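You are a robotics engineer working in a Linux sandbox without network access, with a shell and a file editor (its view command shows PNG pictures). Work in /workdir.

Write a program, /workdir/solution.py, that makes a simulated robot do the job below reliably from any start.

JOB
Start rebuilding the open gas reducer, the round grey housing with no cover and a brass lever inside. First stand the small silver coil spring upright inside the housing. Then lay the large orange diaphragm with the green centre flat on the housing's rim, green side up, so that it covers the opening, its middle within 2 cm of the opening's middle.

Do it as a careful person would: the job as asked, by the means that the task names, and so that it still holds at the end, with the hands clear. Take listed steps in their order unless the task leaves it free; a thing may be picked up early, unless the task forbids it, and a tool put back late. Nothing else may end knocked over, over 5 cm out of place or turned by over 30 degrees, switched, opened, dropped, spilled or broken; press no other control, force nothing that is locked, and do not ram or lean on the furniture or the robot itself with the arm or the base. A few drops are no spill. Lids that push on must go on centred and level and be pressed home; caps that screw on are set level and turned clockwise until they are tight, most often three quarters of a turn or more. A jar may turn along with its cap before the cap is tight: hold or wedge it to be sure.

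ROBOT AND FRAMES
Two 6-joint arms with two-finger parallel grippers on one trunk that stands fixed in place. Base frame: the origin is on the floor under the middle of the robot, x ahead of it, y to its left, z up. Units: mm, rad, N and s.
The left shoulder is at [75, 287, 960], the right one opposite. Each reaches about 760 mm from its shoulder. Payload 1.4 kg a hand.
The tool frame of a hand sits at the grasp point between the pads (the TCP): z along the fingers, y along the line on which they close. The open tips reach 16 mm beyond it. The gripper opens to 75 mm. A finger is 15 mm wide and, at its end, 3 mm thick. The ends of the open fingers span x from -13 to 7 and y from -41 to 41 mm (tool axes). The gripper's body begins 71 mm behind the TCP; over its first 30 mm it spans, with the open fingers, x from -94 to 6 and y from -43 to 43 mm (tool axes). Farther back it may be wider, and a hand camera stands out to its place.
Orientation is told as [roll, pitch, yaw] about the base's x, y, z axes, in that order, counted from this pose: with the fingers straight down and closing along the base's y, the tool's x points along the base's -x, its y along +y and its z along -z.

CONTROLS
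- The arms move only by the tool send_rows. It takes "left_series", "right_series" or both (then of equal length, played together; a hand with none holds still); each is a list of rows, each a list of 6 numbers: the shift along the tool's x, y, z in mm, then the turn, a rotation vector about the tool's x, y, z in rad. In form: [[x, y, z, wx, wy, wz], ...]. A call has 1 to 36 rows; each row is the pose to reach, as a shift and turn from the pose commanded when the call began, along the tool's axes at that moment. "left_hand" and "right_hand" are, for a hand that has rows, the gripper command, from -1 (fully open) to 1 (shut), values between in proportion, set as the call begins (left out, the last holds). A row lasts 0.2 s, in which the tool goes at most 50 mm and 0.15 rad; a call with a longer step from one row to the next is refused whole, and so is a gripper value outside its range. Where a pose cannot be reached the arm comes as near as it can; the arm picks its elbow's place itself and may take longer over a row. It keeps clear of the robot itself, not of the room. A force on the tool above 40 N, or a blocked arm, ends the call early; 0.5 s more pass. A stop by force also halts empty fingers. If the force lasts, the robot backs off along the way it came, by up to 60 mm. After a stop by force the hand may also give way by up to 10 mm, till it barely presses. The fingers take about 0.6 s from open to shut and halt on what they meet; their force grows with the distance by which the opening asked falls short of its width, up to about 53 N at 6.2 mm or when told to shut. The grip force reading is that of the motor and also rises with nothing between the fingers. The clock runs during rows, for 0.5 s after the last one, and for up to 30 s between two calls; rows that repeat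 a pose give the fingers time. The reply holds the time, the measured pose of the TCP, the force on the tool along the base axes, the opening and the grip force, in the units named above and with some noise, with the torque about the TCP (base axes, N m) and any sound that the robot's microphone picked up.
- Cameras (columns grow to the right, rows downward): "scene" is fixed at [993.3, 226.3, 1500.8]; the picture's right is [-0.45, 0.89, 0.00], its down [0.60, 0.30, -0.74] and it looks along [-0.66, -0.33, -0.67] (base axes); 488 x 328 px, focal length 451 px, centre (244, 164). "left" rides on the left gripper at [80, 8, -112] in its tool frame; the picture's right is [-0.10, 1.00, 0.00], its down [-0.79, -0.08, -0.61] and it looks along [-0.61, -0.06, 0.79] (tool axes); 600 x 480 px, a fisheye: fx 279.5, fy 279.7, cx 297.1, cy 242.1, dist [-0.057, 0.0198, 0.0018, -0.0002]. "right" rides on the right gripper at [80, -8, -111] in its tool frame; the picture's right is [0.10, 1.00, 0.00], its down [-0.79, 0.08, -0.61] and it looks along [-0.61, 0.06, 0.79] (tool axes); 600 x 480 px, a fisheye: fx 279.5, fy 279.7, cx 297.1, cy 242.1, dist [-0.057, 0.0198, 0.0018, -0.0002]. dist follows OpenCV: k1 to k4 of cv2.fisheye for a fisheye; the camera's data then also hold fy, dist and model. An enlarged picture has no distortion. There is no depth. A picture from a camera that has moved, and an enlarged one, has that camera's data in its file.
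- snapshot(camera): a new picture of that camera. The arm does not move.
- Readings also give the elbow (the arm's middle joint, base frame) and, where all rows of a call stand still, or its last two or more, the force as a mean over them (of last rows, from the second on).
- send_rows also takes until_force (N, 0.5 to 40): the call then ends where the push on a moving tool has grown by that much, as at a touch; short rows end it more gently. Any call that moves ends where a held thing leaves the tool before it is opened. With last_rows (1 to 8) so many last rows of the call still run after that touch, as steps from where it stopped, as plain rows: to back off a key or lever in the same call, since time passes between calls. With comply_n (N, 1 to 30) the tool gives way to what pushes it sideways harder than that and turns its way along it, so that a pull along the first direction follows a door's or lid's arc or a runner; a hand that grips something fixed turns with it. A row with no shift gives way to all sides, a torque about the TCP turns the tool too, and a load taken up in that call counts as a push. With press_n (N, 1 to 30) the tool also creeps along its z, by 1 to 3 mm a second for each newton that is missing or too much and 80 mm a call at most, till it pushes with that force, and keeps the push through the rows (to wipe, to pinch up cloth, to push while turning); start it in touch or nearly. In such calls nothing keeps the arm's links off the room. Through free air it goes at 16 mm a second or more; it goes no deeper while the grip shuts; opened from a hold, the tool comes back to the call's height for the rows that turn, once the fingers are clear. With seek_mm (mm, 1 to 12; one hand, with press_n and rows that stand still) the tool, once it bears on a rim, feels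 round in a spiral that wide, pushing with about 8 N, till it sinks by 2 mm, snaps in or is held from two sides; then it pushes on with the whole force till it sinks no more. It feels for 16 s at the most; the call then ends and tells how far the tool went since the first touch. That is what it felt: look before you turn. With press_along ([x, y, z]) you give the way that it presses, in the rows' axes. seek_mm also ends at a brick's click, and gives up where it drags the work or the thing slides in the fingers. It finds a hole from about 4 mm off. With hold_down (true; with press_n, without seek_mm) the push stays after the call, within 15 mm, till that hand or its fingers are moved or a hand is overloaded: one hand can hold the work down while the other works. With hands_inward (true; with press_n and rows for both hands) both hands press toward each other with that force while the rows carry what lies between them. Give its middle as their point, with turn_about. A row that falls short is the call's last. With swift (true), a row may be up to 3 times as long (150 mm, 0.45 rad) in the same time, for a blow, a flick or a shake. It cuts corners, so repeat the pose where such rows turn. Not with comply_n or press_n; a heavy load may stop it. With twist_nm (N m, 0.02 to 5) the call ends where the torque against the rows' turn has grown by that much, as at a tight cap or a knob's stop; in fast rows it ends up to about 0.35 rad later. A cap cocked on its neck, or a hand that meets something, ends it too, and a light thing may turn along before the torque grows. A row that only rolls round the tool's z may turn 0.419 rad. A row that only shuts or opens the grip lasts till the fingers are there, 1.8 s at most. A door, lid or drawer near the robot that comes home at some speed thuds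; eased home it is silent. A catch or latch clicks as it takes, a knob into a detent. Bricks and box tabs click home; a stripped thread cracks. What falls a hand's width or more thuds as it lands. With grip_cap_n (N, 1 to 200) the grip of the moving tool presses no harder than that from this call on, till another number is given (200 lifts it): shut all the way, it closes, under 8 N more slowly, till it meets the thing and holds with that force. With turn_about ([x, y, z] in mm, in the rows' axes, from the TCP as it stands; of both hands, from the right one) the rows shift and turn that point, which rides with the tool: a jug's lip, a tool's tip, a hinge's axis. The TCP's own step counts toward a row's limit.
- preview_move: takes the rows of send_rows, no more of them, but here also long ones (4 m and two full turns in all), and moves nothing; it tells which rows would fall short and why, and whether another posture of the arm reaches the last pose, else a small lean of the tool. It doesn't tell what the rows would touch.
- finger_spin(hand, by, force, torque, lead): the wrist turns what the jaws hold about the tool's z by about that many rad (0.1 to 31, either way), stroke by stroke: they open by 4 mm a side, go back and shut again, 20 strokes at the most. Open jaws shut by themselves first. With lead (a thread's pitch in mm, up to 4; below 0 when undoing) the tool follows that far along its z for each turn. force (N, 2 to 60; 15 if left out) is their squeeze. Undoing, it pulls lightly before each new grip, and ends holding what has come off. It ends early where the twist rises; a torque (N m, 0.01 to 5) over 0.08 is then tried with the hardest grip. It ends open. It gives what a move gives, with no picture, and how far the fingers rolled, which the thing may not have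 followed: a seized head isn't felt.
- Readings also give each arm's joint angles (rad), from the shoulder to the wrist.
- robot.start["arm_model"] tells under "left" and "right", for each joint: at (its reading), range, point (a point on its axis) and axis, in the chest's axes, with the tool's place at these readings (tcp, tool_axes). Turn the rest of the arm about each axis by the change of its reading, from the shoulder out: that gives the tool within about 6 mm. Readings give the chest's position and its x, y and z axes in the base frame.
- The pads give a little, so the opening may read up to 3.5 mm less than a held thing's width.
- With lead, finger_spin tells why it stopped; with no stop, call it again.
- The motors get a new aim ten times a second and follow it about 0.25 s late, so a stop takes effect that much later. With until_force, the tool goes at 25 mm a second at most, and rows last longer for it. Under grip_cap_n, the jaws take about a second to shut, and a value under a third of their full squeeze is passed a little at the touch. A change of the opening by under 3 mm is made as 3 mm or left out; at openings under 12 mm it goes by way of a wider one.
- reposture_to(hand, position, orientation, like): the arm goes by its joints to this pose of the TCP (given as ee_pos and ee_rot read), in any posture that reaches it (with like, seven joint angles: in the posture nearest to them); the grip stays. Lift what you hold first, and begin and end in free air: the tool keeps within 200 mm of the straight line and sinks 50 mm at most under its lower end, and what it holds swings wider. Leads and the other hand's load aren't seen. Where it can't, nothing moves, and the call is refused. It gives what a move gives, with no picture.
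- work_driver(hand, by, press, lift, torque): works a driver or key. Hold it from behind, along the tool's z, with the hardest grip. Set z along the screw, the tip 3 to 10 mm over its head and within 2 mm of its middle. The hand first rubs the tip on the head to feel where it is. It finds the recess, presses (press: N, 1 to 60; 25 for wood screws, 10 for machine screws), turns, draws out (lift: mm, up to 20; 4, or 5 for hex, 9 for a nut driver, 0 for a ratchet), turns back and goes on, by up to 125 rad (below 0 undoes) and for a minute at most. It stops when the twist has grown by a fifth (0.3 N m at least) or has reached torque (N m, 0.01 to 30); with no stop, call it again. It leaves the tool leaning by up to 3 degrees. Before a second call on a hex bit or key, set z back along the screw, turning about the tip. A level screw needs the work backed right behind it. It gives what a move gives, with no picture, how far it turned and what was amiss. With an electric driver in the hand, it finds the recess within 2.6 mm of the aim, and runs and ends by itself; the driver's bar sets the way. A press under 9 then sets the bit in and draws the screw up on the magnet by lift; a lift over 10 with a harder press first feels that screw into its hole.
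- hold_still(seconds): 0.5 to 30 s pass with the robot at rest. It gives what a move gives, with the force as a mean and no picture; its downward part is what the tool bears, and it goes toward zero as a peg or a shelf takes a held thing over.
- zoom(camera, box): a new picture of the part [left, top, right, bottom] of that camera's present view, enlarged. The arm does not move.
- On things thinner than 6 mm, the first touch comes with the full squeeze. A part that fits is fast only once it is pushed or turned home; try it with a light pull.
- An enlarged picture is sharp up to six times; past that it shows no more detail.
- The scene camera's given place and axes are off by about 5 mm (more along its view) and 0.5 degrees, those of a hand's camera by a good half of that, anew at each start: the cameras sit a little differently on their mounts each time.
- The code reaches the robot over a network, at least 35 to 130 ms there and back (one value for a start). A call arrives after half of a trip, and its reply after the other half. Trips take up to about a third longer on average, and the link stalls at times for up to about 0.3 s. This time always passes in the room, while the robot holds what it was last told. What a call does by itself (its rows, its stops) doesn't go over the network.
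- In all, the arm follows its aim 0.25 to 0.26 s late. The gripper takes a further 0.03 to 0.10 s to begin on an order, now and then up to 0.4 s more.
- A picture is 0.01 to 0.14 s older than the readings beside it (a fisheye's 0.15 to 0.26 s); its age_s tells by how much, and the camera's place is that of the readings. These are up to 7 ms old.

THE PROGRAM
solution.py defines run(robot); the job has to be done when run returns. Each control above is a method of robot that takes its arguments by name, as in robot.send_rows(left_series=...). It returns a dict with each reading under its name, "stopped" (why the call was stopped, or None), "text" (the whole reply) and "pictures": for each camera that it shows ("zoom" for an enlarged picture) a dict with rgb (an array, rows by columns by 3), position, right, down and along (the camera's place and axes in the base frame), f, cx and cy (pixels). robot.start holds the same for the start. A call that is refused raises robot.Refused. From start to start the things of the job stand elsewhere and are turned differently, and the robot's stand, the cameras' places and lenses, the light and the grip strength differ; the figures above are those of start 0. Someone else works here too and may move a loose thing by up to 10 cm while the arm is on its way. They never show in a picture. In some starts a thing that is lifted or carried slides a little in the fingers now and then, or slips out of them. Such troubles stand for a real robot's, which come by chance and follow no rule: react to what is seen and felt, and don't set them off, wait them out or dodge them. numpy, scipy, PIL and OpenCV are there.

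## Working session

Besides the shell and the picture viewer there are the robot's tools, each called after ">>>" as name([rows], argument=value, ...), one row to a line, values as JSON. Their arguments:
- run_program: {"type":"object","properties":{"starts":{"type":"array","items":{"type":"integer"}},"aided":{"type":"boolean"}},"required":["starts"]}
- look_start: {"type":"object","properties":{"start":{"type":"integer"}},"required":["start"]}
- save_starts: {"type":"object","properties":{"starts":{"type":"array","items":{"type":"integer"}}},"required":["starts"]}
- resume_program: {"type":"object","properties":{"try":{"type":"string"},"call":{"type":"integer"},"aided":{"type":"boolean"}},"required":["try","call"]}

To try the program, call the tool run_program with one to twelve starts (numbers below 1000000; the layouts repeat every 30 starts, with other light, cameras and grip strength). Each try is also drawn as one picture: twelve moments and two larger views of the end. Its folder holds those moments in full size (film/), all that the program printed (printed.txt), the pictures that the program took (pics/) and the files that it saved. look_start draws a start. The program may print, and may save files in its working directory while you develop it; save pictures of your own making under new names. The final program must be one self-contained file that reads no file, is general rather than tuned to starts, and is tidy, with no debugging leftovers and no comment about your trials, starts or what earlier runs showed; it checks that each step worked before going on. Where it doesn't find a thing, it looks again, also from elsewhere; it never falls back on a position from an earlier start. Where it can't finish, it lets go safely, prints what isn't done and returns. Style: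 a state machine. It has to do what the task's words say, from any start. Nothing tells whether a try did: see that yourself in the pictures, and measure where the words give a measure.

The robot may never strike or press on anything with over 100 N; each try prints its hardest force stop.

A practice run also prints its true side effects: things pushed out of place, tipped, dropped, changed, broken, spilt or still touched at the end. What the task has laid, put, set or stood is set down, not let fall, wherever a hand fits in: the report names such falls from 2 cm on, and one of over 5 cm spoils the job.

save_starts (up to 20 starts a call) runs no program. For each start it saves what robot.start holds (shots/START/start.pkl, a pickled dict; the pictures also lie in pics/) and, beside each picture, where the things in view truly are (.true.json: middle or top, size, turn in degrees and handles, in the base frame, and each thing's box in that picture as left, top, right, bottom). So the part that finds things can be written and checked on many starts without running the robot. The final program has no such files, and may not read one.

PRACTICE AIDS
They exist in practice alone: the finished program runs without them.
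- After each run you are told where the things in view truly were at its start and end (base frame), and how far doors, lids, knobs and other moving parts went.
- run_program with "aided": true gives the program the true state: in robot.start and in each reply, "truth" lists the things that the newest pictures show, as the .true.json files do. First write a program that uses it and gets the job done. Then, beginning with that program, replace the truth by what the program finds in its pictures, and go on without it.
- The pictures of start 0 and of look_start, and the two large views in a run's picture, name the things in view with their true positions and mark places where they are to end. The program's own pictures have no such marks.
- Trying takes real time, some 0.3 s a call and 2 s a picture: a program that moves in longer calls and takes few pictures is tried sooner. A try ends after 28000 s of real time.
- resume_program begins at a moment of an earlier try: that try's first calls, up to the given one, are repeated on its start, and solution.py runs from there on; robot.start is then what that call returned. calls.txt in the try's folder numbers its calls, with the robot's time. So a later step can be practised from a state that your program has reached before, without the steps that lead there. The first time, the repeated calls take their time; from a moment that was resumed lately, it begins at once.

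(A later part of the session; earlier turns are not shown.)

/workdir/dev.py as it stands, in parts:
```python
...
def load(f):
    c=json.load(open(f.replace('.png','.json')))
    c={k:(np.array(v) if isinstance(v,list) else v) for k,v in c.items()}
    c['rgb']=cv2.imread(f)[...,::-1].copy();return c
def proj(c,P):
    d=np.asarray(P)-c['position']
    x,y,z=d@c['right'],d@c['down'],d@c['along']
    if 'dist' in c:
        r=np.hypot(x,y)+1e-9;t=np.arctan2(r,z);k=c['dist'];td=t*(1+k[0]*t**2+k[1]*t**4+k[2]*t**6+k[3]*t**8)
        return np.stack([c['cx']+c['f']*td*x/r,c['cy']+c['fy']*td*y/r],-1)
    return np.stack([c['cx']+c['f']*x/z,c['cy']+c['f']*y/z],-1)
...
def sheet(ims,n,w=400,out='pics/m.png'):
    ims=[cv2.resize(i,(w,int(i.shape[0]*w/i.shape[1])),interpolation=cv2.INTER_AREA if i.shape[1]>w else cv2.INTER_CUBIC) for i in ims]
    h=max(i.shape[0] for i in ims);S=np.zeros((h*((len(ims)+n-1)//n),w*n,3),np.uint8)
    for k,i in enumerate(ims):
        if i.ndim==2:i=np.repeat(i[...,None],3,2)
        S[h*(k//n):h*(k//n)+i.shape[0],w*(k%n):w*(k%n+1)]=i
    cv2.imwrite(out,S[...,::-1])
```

>>> run_program(starts=[100,101,102,103,104,105,106,107,108,109,110,111])

```text
start 100: the program ran to its end; ended at 127 s after 85 calls; force stops 0; side effects: none; picture: runs/031_start100/film.png
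truly, at the start (base frame, mm): idle spring middle [414.0, -141.0, 808.0], turned 107.0 degrees; reducer two top [466.0, 49.0, 830.0], turned 11.0 degrees; orange diaphragm middle [549.0, -170.0, 808.0], turned -86.0 degrees; open reducer rim top [466.0, 49.0, 854.0], turned 46.0 degrees; reducer valve lever middle [454.0, 47.0, 840.0], turned to -0.0 degrees (shut 0.0, open 14.0); flat gas reducer middle [481.0, 58.0, 827.0], turned 11.0 degrees
truly, at the end (base frame, mm): idle spring middle [493.0, 35.0, 838.0], turned 144.0 degrees; reducer two top [466.0, 49.0, 830.0], turned 11.0 degrees; orange diaphragm middle [461.0, 51.0, 863.0], turned -50.0 degrees; open reducer rim top [466.0, 49.0, 854.0], turned 46.0 degrees; reducer valve lever middle [454.0, 47.0, 840.0], turned to -0.0 degrees (shut 0.0, open 14.0); flat gas reducer middle [481.0, 58.0, 827.0], turned 11.0 degrees; thread tape spool middle [695.0, -290.0, 813.0], turned -80.0 degrees; teal solenoid coil middle [695.0, -402.0, 825.0], turned -125.0 degrees
truly, parts that move: reducer valve lever turns from 0 (shut) to 14 (open) degrees: -0 at the start, -0 to -0 on the way, -0 at the end
Done: the spring stands in the housing and the diaphragm lies on its rim.

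start 101: the program ran to its end; ended at 122 s after 82 calls; force stops 0; side effects: none; picture: runs/031_start101/film.png
truly, at the start (base frame, mm): idle spring middle [445.0, -78.0, 808.0], turned -149.0 degrees; reducer two top [467.0, 111.0, 830.0], turned -63.0 degrees; orange diaphragm middle [496.0, -275.0, 808.0], turned 25.0 degrees; open reducer rim top [467.0, 111.0, 854.0], turned -28.0 degrees; reducer valve lever middle [462.0, 121.0, 840.0], turned to -0.0 degrees (shut 0.0, open 14.0); flat gas reducer middle [480.0, 100.0, 827.0], turned -63.0 degrees
truly, at the end (base frame, mm): idle spring middle [499.0, 109.0, 838.0], turned -111.0 degrees; reducer two top [467.0, 111.0, 830.0], turned -63.0 degrees; orange diaphragm middle [462.0, 113.0, 863.0], turned 74.0 degrees; open reducer rim top [467.0, 111.0, 854.0], turned -28.0 degrees; reducer valve lever middle [462.0, 122.0, 840.0], turned to -0.0 degrees (shut 0.0, open 14.0); flat gas reducer middle [480.0, 100.0, 827.0], turned -63.0 degrees; thread tape spool middle [695.0, -290.0, 813.0], turned -80.0 degrees; teal solenoid coil middle [695.0, -402.0, 825.0], turned -125.0 degrees
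truly, parts that move: reducer valve lever turns from 0 (shut) to 14 (open) degrees: -0 at the start, -0 to -0 on the way, -0 at the end; vice jaw slides from 0 (shut) to 80 (open) mm: 0 at the start, 0 to 0 on the way, 0 at the end; vice screw bar turns from 0 (shut) to 200 (open) degrees: 0 at the start, 0 to 0 on the way, 0 at the end
Done: the spring stands in the housing and the diaphragm lies on its rim.

start 102: the program ran to its end; ended at 117 s after 82 calls; force stops 0; side effects: none; picture: runs/031_start102/film.png
truly, at the start (base frame, mm): idle spring middle [497.0, -141.0, 808.0], turned -69.0 degrees; reducer two top [533.0, 74.0, 830.0], turned 172.0 degrees; orange diaphragm middle [502.0, -275.0, 808.0], turned 169.0 degrees; open reducer rim top [533.0, 74.0, 854.0], turned -153.0 degrees; flat gas reducer middle [516.0, 70.0, 827.0], turned 172.0 degrees; reducer valve lever middle [545.0, 72.0, 840.0], turned to -0.0 degrees (shut 0.0, open 14.0)
truly, at the end (base frame, mm): idle spring middle [535.0, 42.0, 838.0], turned -52.0 degrees; reducer two top [533.0, 74.0, 830.0], turned 172.0 degrees; orange diaphragm middle [527.0, 77.0, 863.0], turned -175.0 degrees; open reducer rim top [533.0, 74.0, 854.0], turned -153.0 degrees; thread tape spool middle [695.0, -290.0, 813.0], turned -80.0 degrees; teal solenoid coil middle [695.0, -402.0, 825.0], turned -125.0 degrees; reducer valve lever middle [545.0, 72.0, 840.0], turned to -0.0 degrees (shut 0.0, open 14.0); flat gas reducer middle [516.0, 70.0, 827.0], turned 172.0 degrees
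truly, parts that move: reducer valve lever turns from 0 (shut) to 14 (open) degrees: -0 at the start, -0 to -0 on the way, -0 at the end; vice screw bar turns from 0 (shut) to 200 (open) degrees: 0 at the start, 0 to 0 on the way, 0 at the end; vice jaw slides from 0 (shut) to 80 (open) mm: 0 at the start, 0 to 0 on the way, 0 at the end
Done: the spring stands in the housing and the diaphragm lies on its rim.

start 103: the program ran to its end; ended at 150 s after 107 calls; force stops 0; side effects: none; picture: runs/031_start103/film.png
truly, at the start (base frame, mm): idle spring middle [375.0, -183.0, 808.0], turned -84.0 degrees; reducer two top [434.0, 149.0, 830.0], turned 160.0 degrees; orange diaphragm middle [392.0, -78.0, 808.0], turned 76.0 degrees; open reducer rim top [434.0, 149.0, 854.0], turned -165.0 degrees; reducer valve lever middle [445.0, 145.0, 840.0], turned to -0.0 degrees (shut 0.0, open 14.0); flat gas reducer middle [417.0, 148.0, 827.0], turned 160.0 degrees; hex key middle [625.0, -531.0, 807.0], turned -88.0 degrees; teal solenoid coil middle [645.0, -402.0, 825.0], turned -125.0 degrees
truly, at the end (base frame, mm): reducer two top [434.0, 149.0, 830.0], turned 160.0 degrees; orange diaphragm middle [435.0, 153.0, 863.0], turned 96.0 degrees; open reducer rim top [434.0, 149.0, 854.0], turned -165.0 degrees; flat gas reducer middle [417.0, 148.0, 827.0], turned 160.0 degrees; thread tape spool middle [645.0, -290.0, 813.0], turned -80.0 degrees; teal solenoid coil middle [645.0, -402.0, 825.0], turned -125.0 degrees; black knurled idle screw middle [707.0, -330.0, 912.0], turned 168.0 degrees; cotton waste wad middle [672.0, 358.0, 820.0]; hex key middle [625.0, -531.0, 807.0], turned -88.0 degrees
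truly, parts that move: reducer valve lever turns from 0 (shut) to 14 (open) degrees: -0 at the start, -0 to -0 on the way, -0 at the end; probe rod slides from -85 (shut) to 0 (open) mm: -0 at the start, -0 to -0 on the way, -0 at the end
Trouble in carry: stopped in row 6 (left hand): the held thing left the tool; the commanded pose is now the measured one
Done: the spring stands in the housing and the diaphragm lies on its rim.

start 104: the program ran to its end; ended at 227 s after 161 calls; force stops 0; side effects: none; picture: runs/031_start104/film.png
truly, at the start (base frame, mm): idle spring middle [513.0, -36.0, 808.0], turned 129.0 degrees; reducer two top [509.0, 179.0, 830.0], turned -21.0 degrees; orange diaphragm middle [566.0, -190.0, 808.0], turned -127.0 degrees; open reducer rim top [509.0, 179.0, 854.0], turned 14.0 degrees; reducer valve lever middle [498.0, 183.0, 840.0], turned to -0.0 degrees (shut 0.0, open 14.0); flat gas reducer middle [526.0, 179.0, 827.0], turned -21.0 degrees
truly, at the end (base frame, mm): reducer two top [509.0, 179.0, 830.0], turned -21.0 degrees; orange diaphragm middle [509.0, 184.0, 863.0], turned -96.0 degrees; open reducer rim top [509.0, 179.0, 854.0], turned 14.0 degrees; flat gas reducer middle [526.0, 179.0, 827.0], turned -21.0 degrees
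truly, parts that move: reducer valve lever turns from 0 (shut) to 14 (open) degrees: -0 at the start, -0 to -0 on the way, -0 at the end
Done: the spring stands in the housing and the diaphragm lies on its rim.

start 105: the program ran to its end; ended at 157 s after 106 calls; force stops 0; side effects: none; picture: runs/031_start105/film.png
truly, at the start (base frame, mm): idle spring middle [402.0, -114.0, 808.0], turned -88.0 degrees; reducer two top [492.0, 134.0, 830.0], turned -117.0 degrees; orange diaphragm middle [476.0, -246.0, 808.0], turned -126.0 degrees; open reducer rim top [492.0, 134.0, 854.0], turned -82.0 degrees; reducer valve lever middle [497.0, 145.0, 840.0], turned to -0.0 degrees (shut 0.0, open 14.0); flat gas reducer middle [491.0, 117.0, 827.0], turned -117.0 degrees
truly, at the end (base frame, mm): reducer two top [492.0, 134.0, 830.0], turned -117.0 degrees; orange diaphragm middle [493.0, 138.0, 863.0], turned -81.0 degrees; open reducer rim top [492.0, 134.0, 854.0], turned -82.0 degrees; flat gas reducer middle [491.0, 117.0, 827.0], turned -117.0 degrees; teal solenoid coil middle [695.0, -352.0, 825.0], turned -125.0 degrees; hex key middle [675.0, -481.0, 807.0], turned -88.0 degrees; thread tape spool middle [695.0, -240.0, 813.0], turned -80.0 degrees
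truly, parts that move: reducer valve lever turns from 0 (shut) to 14 (open) degrees: -0 at the start, -0 to -0 on the way, -0 at the end
Done: the spring stands in the housing and the diaphragm lies on its rim.

start 106: the program ran to its end; ended at 178 s after 128 calls; force stops 0; side effects: none; picture: runs/031_start106/film.png
truly, at the start (base frame, mm): idle spring middle [448.0, -66.0, 808.0], turned -8.0 degrees; reducer two top [476.0, 145.0, 830.0], turned -118.0 degrees; orange diaphragm middle [462.0, -196.0, 808.0], turned 23.0 degrees; open reducer rim top [476.0, 145.0, 854.0], turned -83.0 degrees; reducer valve lever middle [482.0, 155.0, 840.0], turned to -0.0 degrees (shut 0.0, open 14.0); flat gas reducer middle [474.0, 128.0, 827.0], turned -118.0 degrees; thread tape spool middle [695.0, -240.0, 813.0], turned -80.0 degrees
truly, at the end (base frame, mm): reducer two top [476.0, 145.0, 830.0], turned -118.0 degrees; orange diaphragm middle [477.0, 149.0, 863.0], turned 70.0 degrees; open reducer rim top [476.0, 145.0, 854.0], turned -83.0 degrees; flat gas reducer middle [474.0, 128.0, 827.0], turned -118.0 degrees; teal solenoid coil middle [695.0, -352.0, 825.0], turned -125.0 degrees; hex key middle [675.0, -481.0, 807.0], turned -88.0 degrees; thread tape spool middle [695.0, -240.0, 813.0], turned -80.0 degrees
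truly, parts that move: reducer valve lever turns from 0 (shut) to 14 (open) degrees: -0 at the start, -0 to -0 on the way, -0 at the end
Done: the spring stands in the housing and the diaphragm lies on its rim.

start 107: the program ran to its end; ended at 115 s after 81 calls; force stops 0; side effects: none; picture: runs/031_start107/film.png
truly, at the start (base frame, mm): idle spring middle [370.0, -40.0, 808.0], turned -90.0 degrees; reducer two top [432.0, 167.0, 830.0], turned -136.0 degrees; orange diaphragm middle [400.0, -158.0, 808.0], turned 62.0 degrees; open reducer rim top [432.0, 167.0, 854.0], turned -101.0 degrees; reducer valve lever middle [441.0, 175.0, 840.0], turned to -0.0 degrees (shut 0.0, open 14.0); flat gas reducer middle [425.0, 151.0, 827.0], turned -136.0 degrees
truly, at the end (base frame, mm): reducer two top [432.0, 167.0, 830.0], turned -136.0 degrees; orange diaphragm middle [429.0, 168.0, 863.0], turned 96.0 degrees; open reducer rim top [432.0, 167.0, 854.0], turned -101.0 degrees; flat gas reducer middle [425.0, 151.0, 827.0], turned -136.0 degrees; teal solenoid coil middle [645.0, -352.0, 825.0], turned -125.0 degrees; hex key middle [625.0, -481.0, 807.0], turned -88.0 degrees; thread tape spool middle [645.0, -240.0, 813.0], turned -80.0 degrees; black knurled idle screw middle [707.0, -280.0, 912.0], turned 168.0 degrees
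truly, parts that move: reducer valve lever turns from 0 (shut) to 14 (open) degrees: -0 at the start, -0 to -0 on the way, -0 at the end; vice jaw slides from 0 (shut) to 80 (open) mm: 0 at the start, 0 to 0 on the way, 0 at the end
Done: the spring stands in the housing and the diaphragm lies on its rim.

start 108: the program ran to its end; ended at 137 s after 108 calls; force stops 0; side effects: none; picture: runs/031_start108/film.png
truly, at the start (base frame, mm): idle spring middle [376.0, -96.0, 808.0], turned -131.0 degrees; reducer two top [460.0, 130.0, 830.0], turned -90.0 degrees; orange diaphragm middle [488.0, -80.0, 808.0], turned -9.0 degrees; open reducer rim top [460.0, 130.0, 854.0], turned -55.0 degrees; reducer valve lever middle [460.0, 142.0, 840.0], turned to -0.0 degrees (shut 0.0, open 14.0); flat gas reducer middle [467.0, 114.0, 827.0], turned -90.0 degrees; hex key middle [625.0, -431.0, 807.0], turned -88.0 degrees
truly, at the end (base frame, mm): reducer two top [460.0, 130.0, 830.0], turned -90.0 degrees; orange diaphragm middle [457.0, 129.0, 863.0], turned 9.0 degrees; open reducer rim top [460.0, 130.0, 854.0], turned -55.0 degrees; flat gas reducer middle [467.0, 114.0, 827.0], turned -90.0 degrees; hex key middle [625.0, -431.0, 807.0], turned -88.0 degrees; teal solenoid coil middle [645.0, -302.0, 825.0], turned -125.0 degrees; thread tape spool middle [645.0, -190.0, 813.0], turned -80.0 degrees; black knurled idle screw middle [707.0, -231.0, 912.0], turned 168.0 degrees; cotton waste wad middle [672.0, 458.0, 820.0]; green screwdriver middle [662.0, -516.0, 817.0], turned -107.0 degrees; knurled coil nut middle [705.0, -360.0, 811.0], turned -90.0 degrees
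truly, parts that move: reducer valve lever turns from 0 (shut) to 14 (open) degrees: -0 at the start, -0 to -0 on the way, -0 at the end
Done: the spring stands in the housing and the diaphragm lies on its rim.

start 109: the program ran to its end; ended at 192 s after 140 calls; force stops 0; side effects: none; picture: runs/031_start109/film.png
truly, at the start (base frame, mm): idle spring middle [448.0, 30.0, 808.0], turned 74.0 degrees; reducer two top [443.0, 177.0, 830.0], turned 94.0 degrees; orange diaphragm middle [413.0, -157.0, 808.0], turned 138.0 degrees; open reducer rim top [443.0, 177.0, 854.0], turned 129.0 degrees; reducer valve lever middle [444.0, 165.0, 840.0], turned to -0.0 degrees (shut 0.0, open 14.0); flat gas reducer middle [435.0, 192.0, 827.0], turned 94.0 degrees
truly, at the end (base frame, mm): reducer two top [443.0, 177.0, 830.0], turned 94.0 degrees; orange diaphragm middle [443.0, 181.0, 863.0], turned -170.0 degrees; open reducer rim top [443.0, 177.0, 854.0], turned 129.0 degrees; flat gas reducer middle [435.0, 192.0, 827.0], turned 94.0 degrees; hex key middle [625.0, -431.0, 807.0], turned -88.0 degrees; teal solenoid coil middle [645.0, -302.0, 825.0], turned -125.0 degrees; thread tape spool middle [645.0, -190.0, 813.0], turned -80.0 degrees; black knurled idle screw middle [707.0, -231.0, 912.0], turned 168.0 degrees; cotton waste wad middle [672.0, 458.0, 820.0]; green screwdriver middle [662.0, -516.0, 817.0], turned -107.0 degrees; knurled coil nut middle [705.0, -360.0, 811.0], turned -90.0 degrees
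truly, parts that move: reducer valve lever turns from 0 (shut) to 14 (open) degrees: -0 at the start, -0 to -0 on the way, -0 at the end
Trouble in grasp: stopped in row 10 (left hand): the held thing left the tool; the commanded pose is now the measured one
Trouble in grasp: stopped in row 7 (left hand): the held thing left the tool; the commanded pose is now the measured one
Done: the spring stands in the housing and the diaphragm lies on its rim.

start 110: the program ran to its end; ended at 112 s after 74 calls; force stops 0; side effects: none; picture: runs/031_start110/film.png
truly, at the start (base frame, mm): idle spring middle [388.0, -118.0, 808.0], turned 116.0 degrees; reducer two top [491.0, 163.0, 830.0], turned -20.0 degrees; orange diaphragm middle [497.0, -63.0, 808.0], turned -95.0 degrees; open reducer rim top [491.0, 163.0, 854.0], turned 15.0 degrees; reducer valve lever middle [480.0, 167.0, 840.0], turned to -0.0 degrees (shut 0.0, open 14.0); flat gas reducer middle [508.0, 164.0, 827.0], turned -20.0 degrees; hex key middle [675.0, -481.0, 807.0], turned -88.0 degrees
truly, at the end (base frame, mm): reducer two top [491.0, 163.0, 830.0], turned -20.0 degrees; orange diaphragm middle [489.0, 173.0, 863.0], turned -69.0 degrees; open reducer rim top [491.0, 163.0, 854.0], turned 15.0 degrees; flat gas reducer middle [508.0, 164.0, 827.0], turned -20.0 degrees
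truly, parts that move: reducer valve lever turns from 0 (shut) to 14 (open) degrees: -0 at the start, -0 to -0 on the way, -0 at the end
Done: the spring stands in the housing and the diaphragm lies on its rim.

start 111: the program ran to its end; ended at 104 s after 71 calls; force stops 0; side effects: none; picture: runs/031_start111/film.png
truly, at the start (base frame, mm): idle spring middle [420.0, 10.0, 808.0], turned -90.0 degrees; reducer two top [495.0, 240.0, 830.0], turned -107.0 degrees; orange diaphragm middle [443.0, -108.0, 808.0], turned 22.0 degrees; open reducer rim top [495.0, 240.0, 854.0], turned -72.0 degrees; reducer valve lever middle [499.0, 251.0, 840.0], turned to -0.0 degrees (shut 0.0, open 14.0); flat gas reducer middle [497.0, 223.0, 827.0], turned -107.0 degrees
truly, at the end (base frame, mm): reducer two top [495.0, 240.0, 830.0], turned -107.0 degrees; orange diaphragm middle [493.0, 242.0, 863.0], turned 69.0 degrees; open reducer rim top [495.0, 240.0, 854.0], turned -72.0 degrees; flat gas reducer middle [497.0, 223.0, 827.0], turned -107.0 degrees; hex key middle [675.0, -431.0, 807.0], turned -88.0 degrees; teal solenoid coil middle [695.0, -302.0, 825.0], turned -125.0 degrees
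truly, parts that move: reducer valve lever turns from 0 (shut) to 14 (open) degrees: -0 at the start, -0 to -0 on the way, -0 at the end; probe rod slides from -85 (shut) to 0 (open) mm: -0 at the start, -0 to -0 on the way, -0 at the end
Done: the spring stands in the housing and the diaphragm lies on its rim.
```

View /workdir/runs/031_start110/film.png

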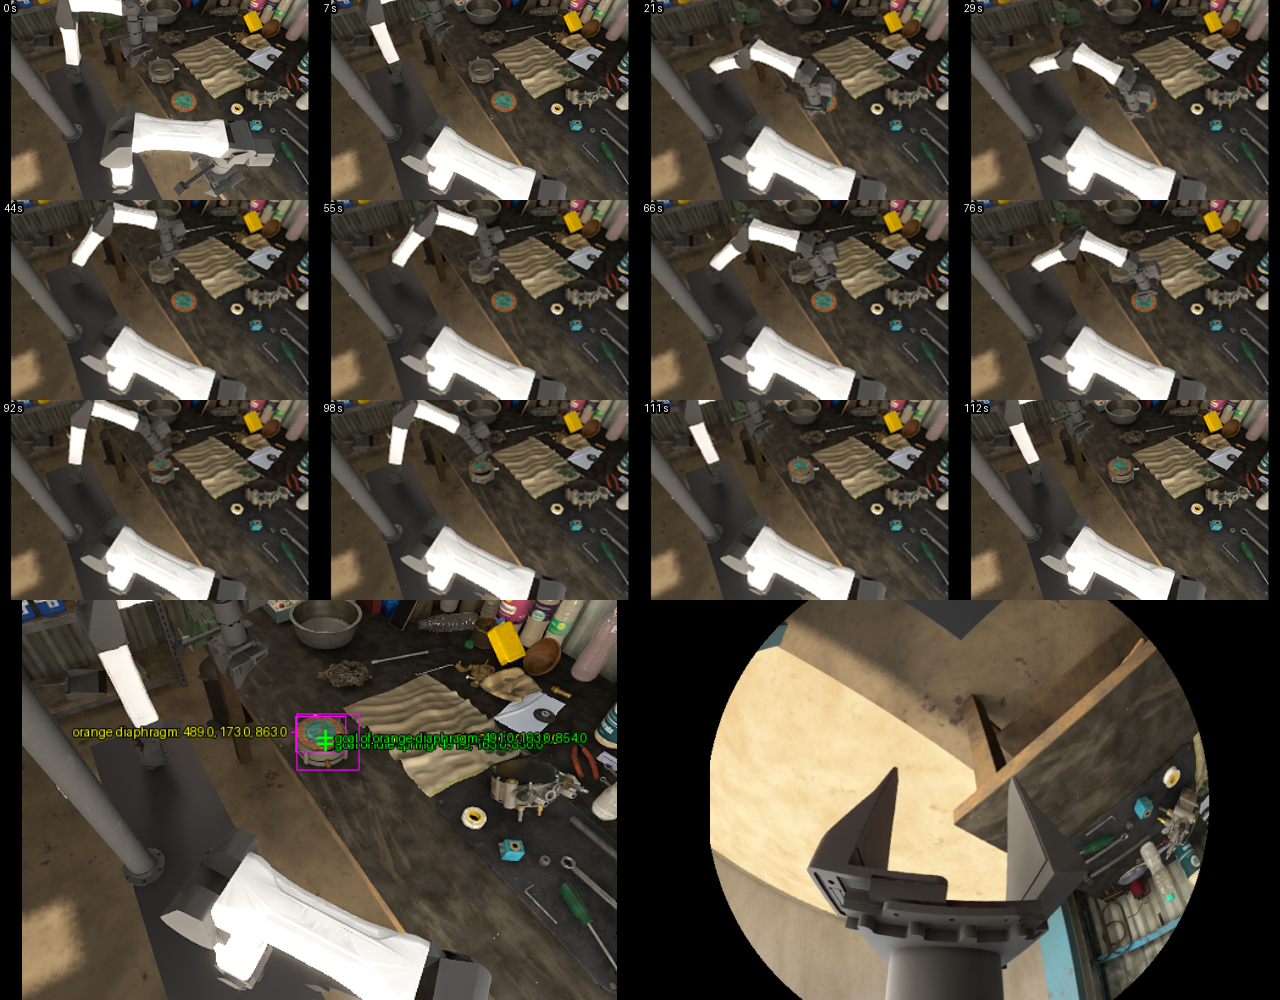

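```bash
cd /workdir && cat look.py; ls runs/031_start110 runs/031_start110/pics | head -80; cat runs/031_start110/calls.txt | cut -c1-200 | tail -40
```

```text
import sys,re,os,glob
from dev import *
run=sys.argv[1]; n=int(sys.argv[2]); w=int(sys.argv[3]); ims=[]
for k in sys.argv[4:]:
    f=glob.glob(f'runs/{run}/pics/{int(k):03d}_*.png')[0]
    im=cv2.imread(f)[...,::-1].copy()
    im=np.clip((im/255.)**0.8*255,0,255).astype(np.uint8)
    cv2.putText(im,os.path.basename(f)[:-4],(10,30),0,1,(255,255,0),2);ims.append(im)
sheet(ims,n,w)
runs/031_start110:
calls.txt
film
film.png
pics
printed.txt
solution.py

runs/031_start110/pics:
000_left.json
000_left.png
000_right.json
000_right.png
000_scene.json
000_scene.png
002_zoom.json
002_zoom.png
005_zoom.json
005_zoom.png
006_scene.json
006_scene.png
007_zoom.json
007_zoom.png
008_zoom.json
008_zoom.png
011_left.json
011_left.png
012_zoom.json
012_zoom.png
016_zoom.json
016_zoom.png
018_zoom.json
018_zoom.png
021_zoom.json
021_zoom.png
027_left.json
027_left.png
031_left.json
031_left.png
048_zoom.json
048_zoom.png
051_left.json
051_left.png
052_left.json
052_left.png
055_left.json
055_left.png
059_left.json
059_left.png
067_left.json
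067_left.png
071_left.json
071_left.png
074_left.json
074_left.png
077_left.json
077_left.png
084_left.json
084_left.png
090_scene.json
090_scene.png
091_zoom.json
091_zoom.png
35 56.1 s send_rows
36 58.1 s send_rows
37 60.5 s send_rows
38 61.7 s send_rows
39 61.8 s zoom
40 65.7 s send_rows
41 65.8 s snapshot
42 66.1 s snapshot
43 68.7 s send_rows
44 70.6 s send_rows
45 70.8 s snapshot
46 72.2 s send_rows
47 73.2 s send_rows
48 73.3 s snapshot
49 74.7 s send_rows
50 75.9 s send_rows
51 76.9 s send_rows
52 77.9 s send_rows
53 79.0 s send_rows
54 80.0 s send_rows
55 80.1 s snapshot
56 82.3 s send_rows
57 84.7 s send_rows
58 84.8 s snapshot
59 91.7 s send_rows
60 91.8 s snapshot
61 94.7 s send_rows
62 95.9 s send_rows
63 96.0 s snapshot
64 98.1 s send_rows
65 99.1 s send_rows
66 100.1 s send_rows
67 101.1 s send_rows
68 102.1 s send_rows
69 102.2 s snapshot
70 105.2 s send_rows
71 107.6 s send_rows
72 110.8 s send_rows
73 110.9 s snapshot
74 111.6 s zoom
```

```bash
cd /workdir && python3 look.py 031_start110 3 520 48 71 74 77 84 91
```

```text
(no output)
```

View /workdir/pics/m.png

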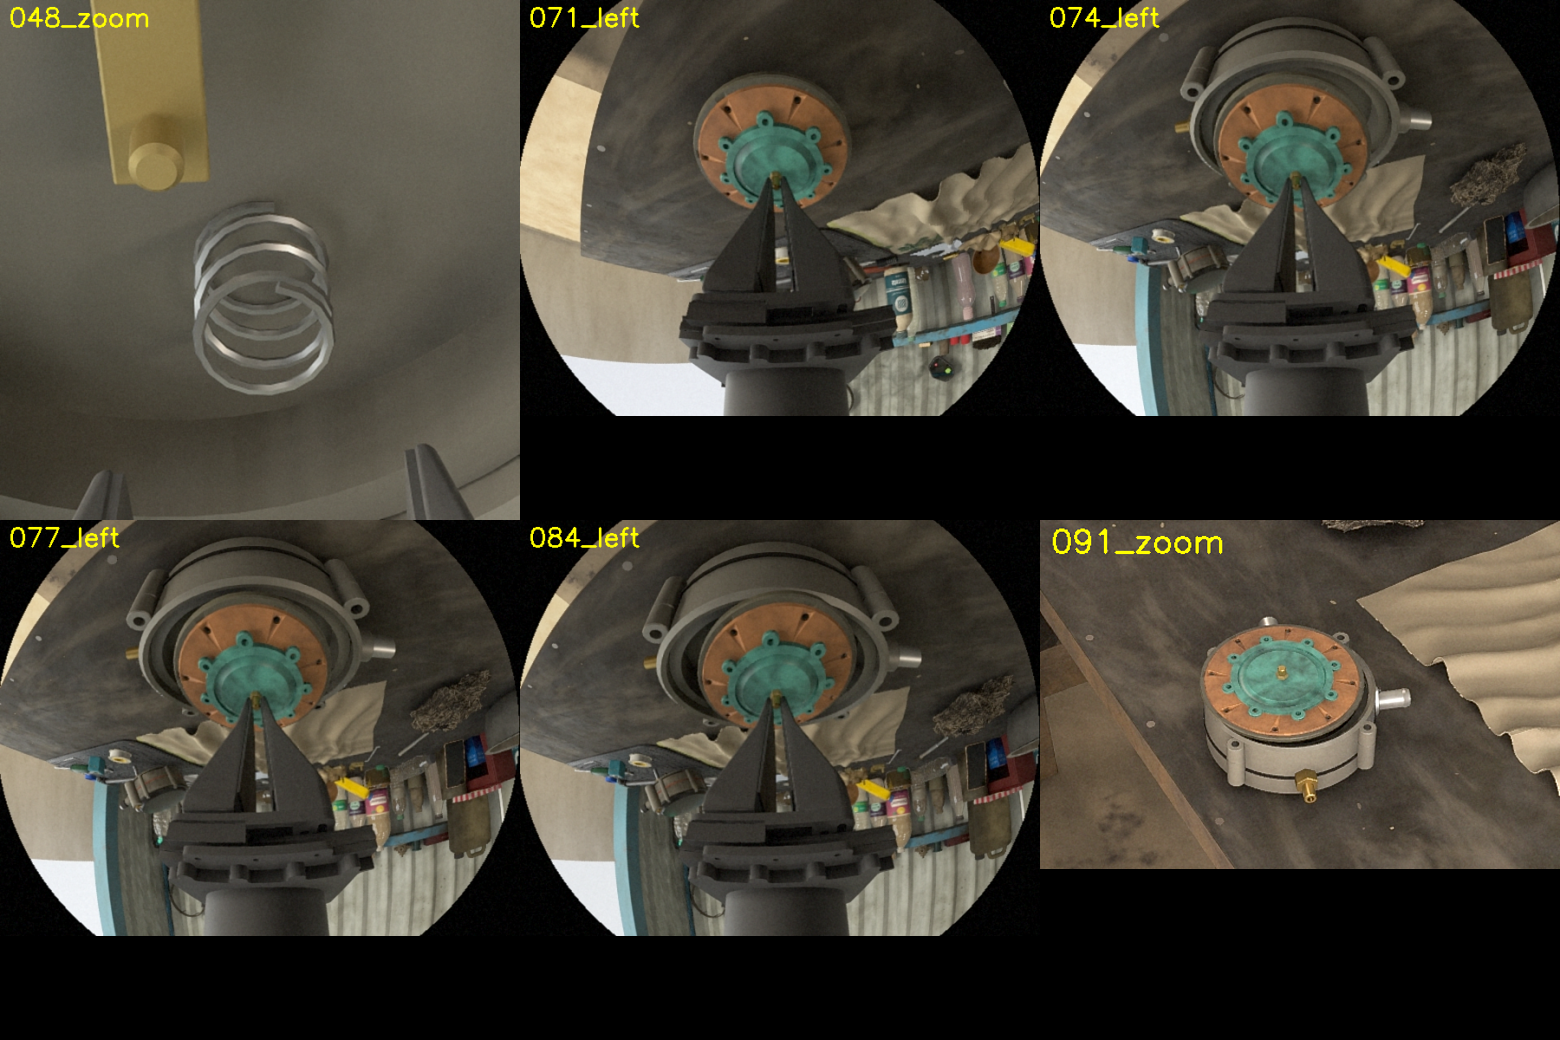

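```bash
cd /workdir && cat > ends.py <<'E'
import sys,glob,json,os
from dev import *
ims=[]
for run in sorted(glob.glob(f'runs/{sys.argv[1]}_start*')):
    zs=sorted(glob.glob(run+'/pics/*_zoom.json'))
    hand=[z for z in zs if json.load(open(z))['position'][2]<1200]
    for z in (hand[-1],zs[-1]):
        im=cv2.imread(z[:-4]+'png')[...,::-1].copy()
        im=np.clip((im/255.)**0.8*255,0,255).astype(np.uint8)
        h,w=im.shape[:2]; s=min(h,w); im=im[(h-s)//2:(h+s)//2,(w-s)//2:(w+s)//2].copy()
        cv2.putText(im,run.split('start')[1]+' '+os.path.basename(z)[:3],(10,50),0,1.6,(255,255,0),3);ims.append(im)
sheet(ims,6,260)
E
python3 ends.py 031
```

```text
(no output)
```

View /workdir/pics/m.png

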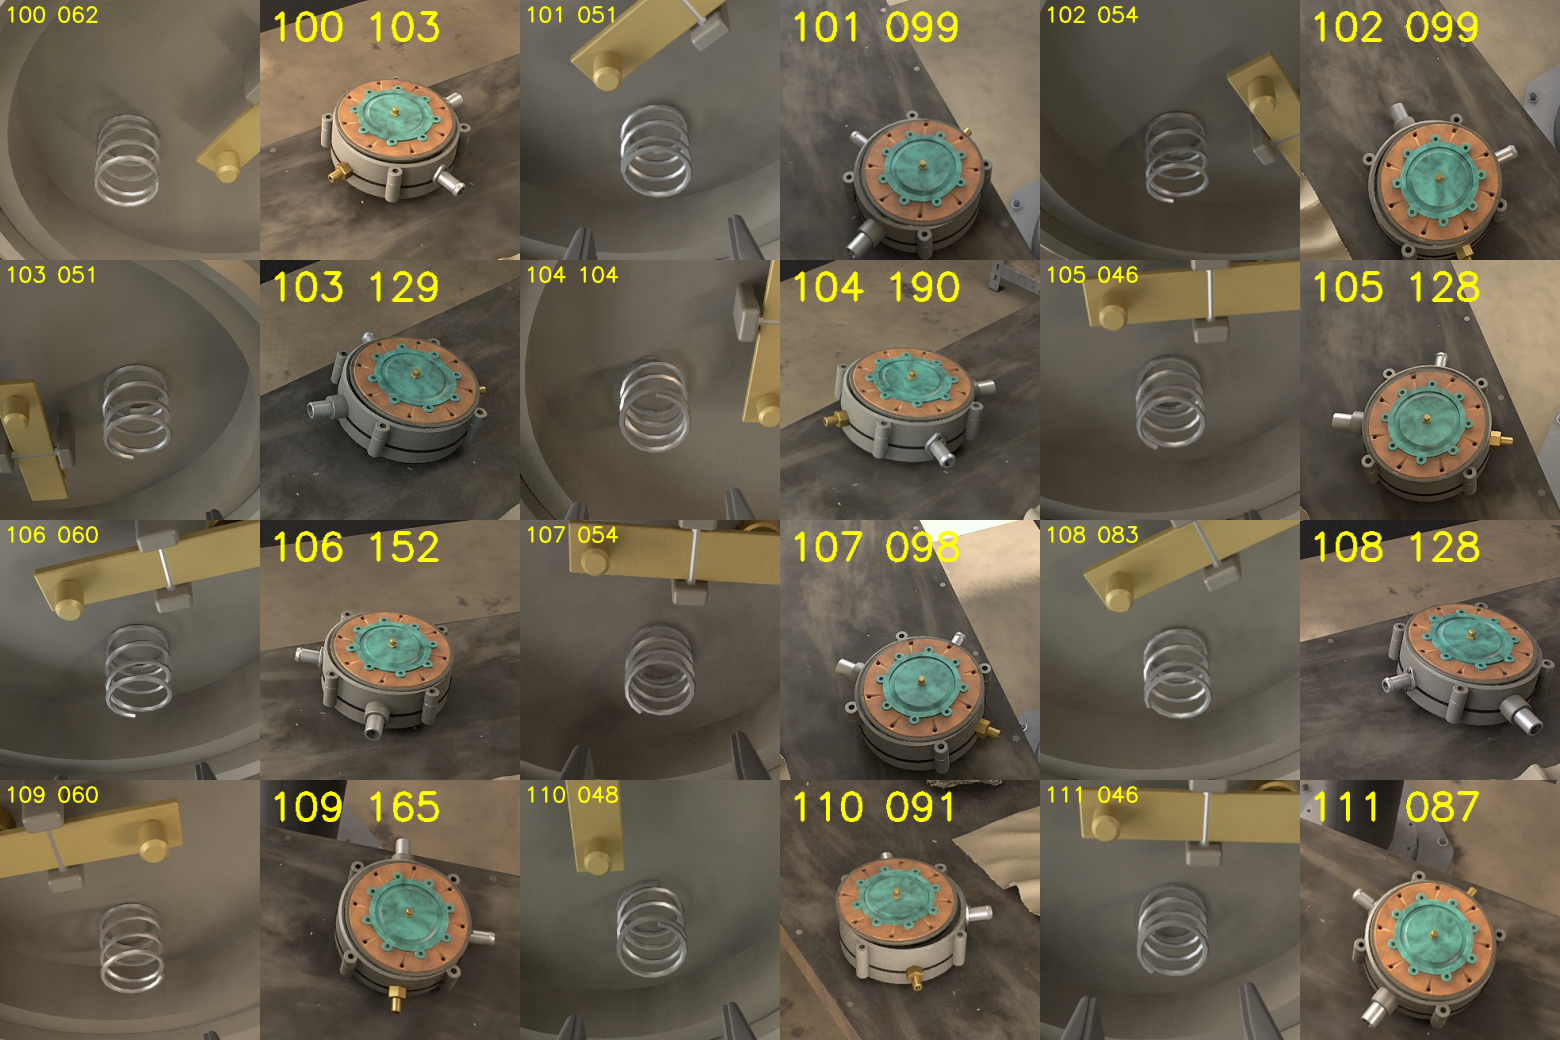

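>>> run_program(starts=[112,113,114,115,116,117,118,119,120])

```text
start 112: the program ran to its end; ended at 160 s after 109 calls; force stops 0; side effects: none; picture: runs/032_start112/film.png
truly, at the start (base frame, mm): idle spring middle [417.0, -94.0, 808.0], turned 6.0 degrees; reducer two top [510.0, 80.0, 830.0], turned -90.0 degrees; orange diaphragm middle [528.0, -238.0, 808.0], turned 69.0 degrees; open reducer rim top [510.0, 80.0, 854.0], turned -55.0 degrees; reducer valve lever middle [510.0, 92.0, 840.0], turned to -0.0 degrees (shut 0.0, open 14.0); flat gas reducer middle [517.0, 64.0, 827.0], turned -90.0 degrees
truly, at the end (base frame, mm): reducer two top [510.0, 80.0, 830.0], turned -90.0 degrees; orange diaphragm middle [509.0, 80.0, 863.0], turned 120.0 degrees; open reducer rim top [510.0, 80.0, 854.0], turned -55.0 degrees; flat gas reducer middle [517.0, 64.0, 827.0], turned -90.0 degrees; teal solenoid coil middle [695.0, -352.0, 825.0], turned -125.0 degrees; hex key middle [675.0, -481.0, 807.0], turned -88.0 degrees; thread tape spool middle [695.0, -240.0, 813.0], turned -80.0 degrees
truly, parts that move: reducer valve lever turns from 0 (shut) to 14 (open) degrees: -0 at the start, -0 to -0 on the way, -0 at the end
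Done: the spring stands in the housing and the diaphragm lies on its rim.

start 113: the program ran to its end; ended at 234 s after 159 calls; force stops 0; side effects: none; picture: runs/032_start113/film.png
truly, at the start (base frame, mm): idle spring middle [496.0, 7.0, 808.0], turned -23.0 degrees; reducer two top [552.0, 130.0, 830.0], turned 0.0 degrees; orange diaphragm middle [585.0, -134.0, 808.0], turned 102.0 degrees; open reducer rim top [552.0, 130.0, 854.0], turned 35.0 degrees; reducer valve lever middle [540.0, 130.0, 840.0], turned to -0.0 degrees (shut 0.0, open 14.0); flat gas reducer middle [568.0, 136.0, 827.0], turned 0.0 degrees
truly, at the end (base frame, mm): reducer two top [552.0, 130.0, 830.0], turned 0.0 degrees; orange diaphragm middle [552.0, 136.0, 863.0], turned 136.0 degrees; open reducer rim top [552.0, 130.0, 854.0], turned 35.0 degrees; flat gas reducer middle [568.0, 136.0, 827.0], turned 0.0 degrees
truly, parts that move: reducer valve lever turns from 0 (shut) to 14 (open) degrees: -0 at the start, -0 to -0 on the way, -0 at the end
Done: the spring stands in the housing and the diaphragm lies on its rim.

start 114: the program ran to its end; ended at 170 s after 120 calls; force stops 0; side effects: none; picture: runs/032_start114/film.png
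truly, at the start (base frame, mm): idle spring middle [428.0, -202.0, 808.0], turned 117.0 degrees; reducer two top [466.0, 120.0, 830.0], turned 29.0 degrees; orange diaphragm middle [530.0, -160.0, 808.0], turned -90.0 degrees; open reducer rim top [466.0, 120.0, 854.0], turned 64.0 degrees; reducer valve lever middle [456.0, 114.0, 840.0], turned to -0.0 degrees (shut 0.0, open 14.0); flat gas reducer middle [477.0, 133.0, 827.0], turned 29.0 degrees
truly, at the end (base frame, mm): idle spring middle [491.0, 105.0, 838.0], turned 156.0 degrees; reducer two top [466.0, 120.0, 830.0], turned 29.0 degrees; orange diaphragm middle [463.0, 119.0, 863.0], turned -55.0 degrees; open reducer rim top [466.0, 120.0, 854.0], turned 64.0 degrees; reducer valve lever middle [456.0, 114.0, 840.0], turned to -0.0 degrees (shut 0.0, open 14.0); flat gas reducer middle [477.0, 133.0, 827.0], turned 29.0 degrees; thread tape spool middle [695.0, -290.0, 813.0], turned -80.0 degrees; teal solenoid coil middle [695.0, -402.0, 825.0], turned -125.0 degrees
truly, parts that move: reducer valve lever turns from 0 (shut) to 14 (open) degrees: -0 at the start, -0 to -0 on the way, -0 at the end
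Done: the spring stands in the housing and the diaphragm lies on its rim.

start 115: the program ran to its end; ended at 174 s after 121 calls; force stops 0; side effects: none; picture: runs/032_start115/film.png
truly, at the start (base frame, mm): idle spring middle [420.0, -128.0, 808.0], turned 120.0 degrees; reducer two top [513.0, 198.0, 830.0], turned 156.0 degrees; orange diaphragm middle [492.0, -244.0, 808.0], turned -89.0 degrees; open reducer rim top [513.0, 198.0, 854.0], turned -169.0 degrees; reducer valve lever middle [524.0, 193.0, 840.0], turned to -0.0 degrees (shut 0.0, open 14.0); flat gas reducer middle [496.0, 198.0, 827.0], turned 156.0 degrees
truly, at the end (base frame, mm): reducer two top [513.0, 198.0, 830.0], turned 156.0 degrees; orange diaphragm middle [513.0, 203.0, 863.0], turned -43.0 degrees; open reducer rim top [513.0, 198.0, 854.0], turned -169.0 degrees; flat gas reducer middle [496.0, 198.0, 827.0], turned 156.0 degrees; teal solenoid coil middle [695.0, -352.0, 825.0], turned -125.0 degrees; hex key middle [675.0, -481.0, 807.0], turned -88.0 degrees; thread tape spool middle [695.0, -240.0, 813.0], turned -80.0 degrees
truly, parts that move: reducer valve lever turns from 0 (shut) to 14 (open) degrees: -0 at the start, -0 to -0 on the way, -0 at the end; probe rod slides from -85 (shut) to 0 (open) mm: -0 at the start, -0 to -0 on the way, -0 at the end
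Done: the spring stands in the housing and the diaphragm lies on its rim.

start 116: the program ran to its end; ended at 164 s after 117 calls; force stops 0; side effects: none; picture: runs/032_start116/film.png
truly, at the start (base frame, mm): idle spring middle [435.0, -108.0, 808.0], turned -176.0 degrees; reducer two top [483.0, 126.0, 830.0], turned 0.0 degrees; orange diaphragm middle [543.0, -129.0, 808.0], turned 17.0 degrees; open reducer rim top [483.0, 126.0, 854.0], turned 35.0 degrees; reducer valve lever middle [471.0, 126.0, 840.0], turned to -0.0 degrees (shut 0.0, open 14.0); flat gas reducer middle [499.0, 133.0, 827.0], turned 0.0 degrees
truly, at the end (base frame, mm): reducer two top [483.0, 126.0, 830.0], turned 1.0 degrees; orange diaphragm middle [482.0, 129.0, 863.0], turned 52.0 degrees; open reducer rim top [483.0, 126.0, 854.0], turned 36.0 degrees; flat gas reducer middle [499.0, 133.0, 827.0], turned 1.0 degrees; teal solenoid coil middle [695.0, -352.0, 825.0], turned -125.0 degrees; hex key middle [675.0, -481.0, 807.0], turned -88.0 degrees; thread tape spool middle [695.0, -240.0, 813.0], turned -80.0 degrees
truly, parts that move: reducer valve lever turns from 0 (shut) to 14 (open) degrees: -0 at the start, -0 to -0 on the way, -0 at the end
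Done: the spring stands in the housing and the diaphragm lies on its rim.

start 117: the program ran to its end; ended at 120 s after 85 calls; force stops 0; side effects: none; picture: runs/032_start117/film.png
truly, at the start (base frame, mm): idle spring middle [408.0, -135.0, 808.0], turned 113.0 degrees; reducer two top [442.0, 102.0, 830.0], turned -2.0 degrees; orange diaphragm middle [533.0, -102.0, 808.0], turned -161.0 degrees; open reducer rim top [442.0, 102.0, 854.0], turned 33.0 degrees; reducer valve lever middle [430.0, 102.0, 840.0], turned to -0.0 degrees (shut 0.0, open 14.0); flat gas reducer middle [458.0, 108.0, 827.0], turned -2.0 degrees
truly, at the end (base frame, mm): idle spring middle [458.0, 75.0, 838.0], turned 118.0 degrees; reducer two top [442.0, 102.0, 830.0], turned -2.0 degrees; orange diaphragm middle [440.0, 105.0, 863.0], turned -138.0 degrees; open reducer rim top [442.0, 102.0, 854.0], turned 33.0 degrees; reducer valve lever middle [430.0, 102.0, 840.0], turned to -0.0 degrees (shut 0.0, open 14.0); flat gas reducer middle [458.0, 108.0, 827.0], turned -2.0 degrees; teal solenoid coil middle [695.0, -352.0, 825.0], turned -125.0 degrees; hex key middle [675.0, -481.0, 807.0], turned -88.0 degrees; thread tape spool middle [695.0, -240.0, 813.0], turned -80.0 degrees
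truly, parts that move: reducer valve lever turns from 0 (shut) to 14 (open) degrees: -0 at the start, -0 to -0 on the way, -0 at the end
Done: the spring stands in the housing and the diaphragm lies on its rim.

start 118: the program ran to its end; ended at 177 s after 124 calls; force stops 0; side effects: none; picture: runs/032_start118/film.png
truly, at the start (base frame, mm): idle spring middle [487.0, -97.0, 808.0], turned 81.0 degrees; reducer two top [508.0, 128.0, 830.0], turned -151.0 degrees; orange diaphragm middle [547.0, -255.0, 808.0], turned 168.0 degrees; open reducer rim top [508.0, 128.0, 854.0], turned -116.0 degrees; reducer valve lever middle [518.0, 134.0, 840.0], turned to -0.0 degrees (shut 0.0, open 14.0); flat gas reducer middle [497.0, 115.0, 827.0], turned -151.0 degrees
truly, at the end (base frame, mm): reducer two top [508.0, 128.0, 830.0], turned -151.0 degrees; orange diaphragm middle [509.0, 132.0, 863.0], turned -161.0 degrees; open reducer rim top [508.0, 128.0, 854.0], turned -116.0 degrees; flat gas reducer middle [497.0, 115.0, 827.0], turned -151.0 degrees; teal solenoid coil middle [695.0, -352.0, 825.0], turned -125.0 degrees; hex key middle [675.0, -481.0, 807.0], turned -88.0 degrees; thread tape spool middle [695.0, -240.0, 813.0], turned -80.0 degrees
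truly, parts that move: reducer valve lever turns from 0 (shut) to 14 (open) degrees: -0 at the start, -0 to -0 on the way, -0 at the end
Done: the spring stands in the housing and the diaphragm lies on its rim.

start 119: the program ran to its end; ended at 134 s after 96 calls; force stops 0; side effects: none; picture: runs/032_start119/film.png
truly, at the start (base frame, mm): idle spring middle [554.0, -132.0, 808.0], turned -115.0 degrees; reducer two top [464.0, 105.0, 830.0], turned 13.0 degrees; orange diaphragm middle [540.0, -290.0, 808.0], turned 56.0 degrees; open reducer rim top [464.0, 105.0, 854.0], turned 48.0 degrees; reducer valve lever middle [452.0, 102.0, 840.0], turned to -0.0 degrees (shut 0.0, open 14.0); flat gas reducer middle [478.0, 115.0, 827.0], turned 13.0 degrees
truly, at the end (base frame, mm): reducer two top [464.0, 105.0, 830.0], turned 13.0 degrees; orange diaphragm middle [460.0, 107.0, 863.0], turned 98.0 degrees; open reducer rim top [464.0, 105.0, 854.0], turned 48.0 degrees; reducer valve lever middle [452.0, 102.0, 840.0], turned to -0.0 degrees (shut 0.0, open 14.0); flat gas reducer middle [478.0, 115.0, 827.0], turned 13.0 degrees; thread tape spool middle [695.0, -290.0, 813.0], turned -80.0 degrees; teal solenoid coil middle [695.0, -402.0, 825.0], turned -125.0 degrees
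truly, parts that move: reducer valve lever turns from 0 (shut) to 14 (open) degrees: -0 at the start, -0 to -0 on the way, -0 at the end
Done: the spring stands in the housing and the diaphragm lies on its rim.

start 120: the program ran to its end; ended at 169 s after 120 calls; force stops 0; side effects: none; picture: runs/032_start120/film.png
truly, at the start (base frame, mm): idle spring middle [479.0, -53.0, 808.0], turned -96.0 degrees; reducer two top [494.0, 130.0, 830.0], turned 89.0 degrees; orange diaphragm middle [523.0, -190.0, 808.0], turned -47.0 degrees; open reducer rim top [494.0, 130.0, 854.0], turned 124.0 degrees; reducer valve lever middle [494.0, 118.0, 840.0], turned to -0.0 degrees (shut 0.0, open 14.0); flat gas reducer middle [488.0, 146.0, 827.0], turned 89.0 degrees
truly, at the end (base frame, mm): reducer two top [494.0, 130.0, 830.0], turned 89.0 degrees; orange diaphragm middle [494.0, 136.0, 863.0], turned 0.0 degrees; open reducer rim top [494.0, 130.0, 854.0], turned 124.0 degrees; flat gas reducer middle [488.0, 146.0, 827.0], turned 89.0 degrees; teal solenoid coil middle [695.0, -352.0, 825.0], turned -125.0 degrees; hex key middle [675.0, -481.0, 807.0], turned -88.0 degrees; thread tape spool middle [695.0, -240.0, 813.0], turned -80.0 degrees
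truly, parts that move: reducer valve lever turns from 0 (shut) to 14 (open) degrees: -0 at the start, -0 to -0 on the way, -0 at the end
Done: the spring stands in the housing and the diaphragm lies on its rim.
```

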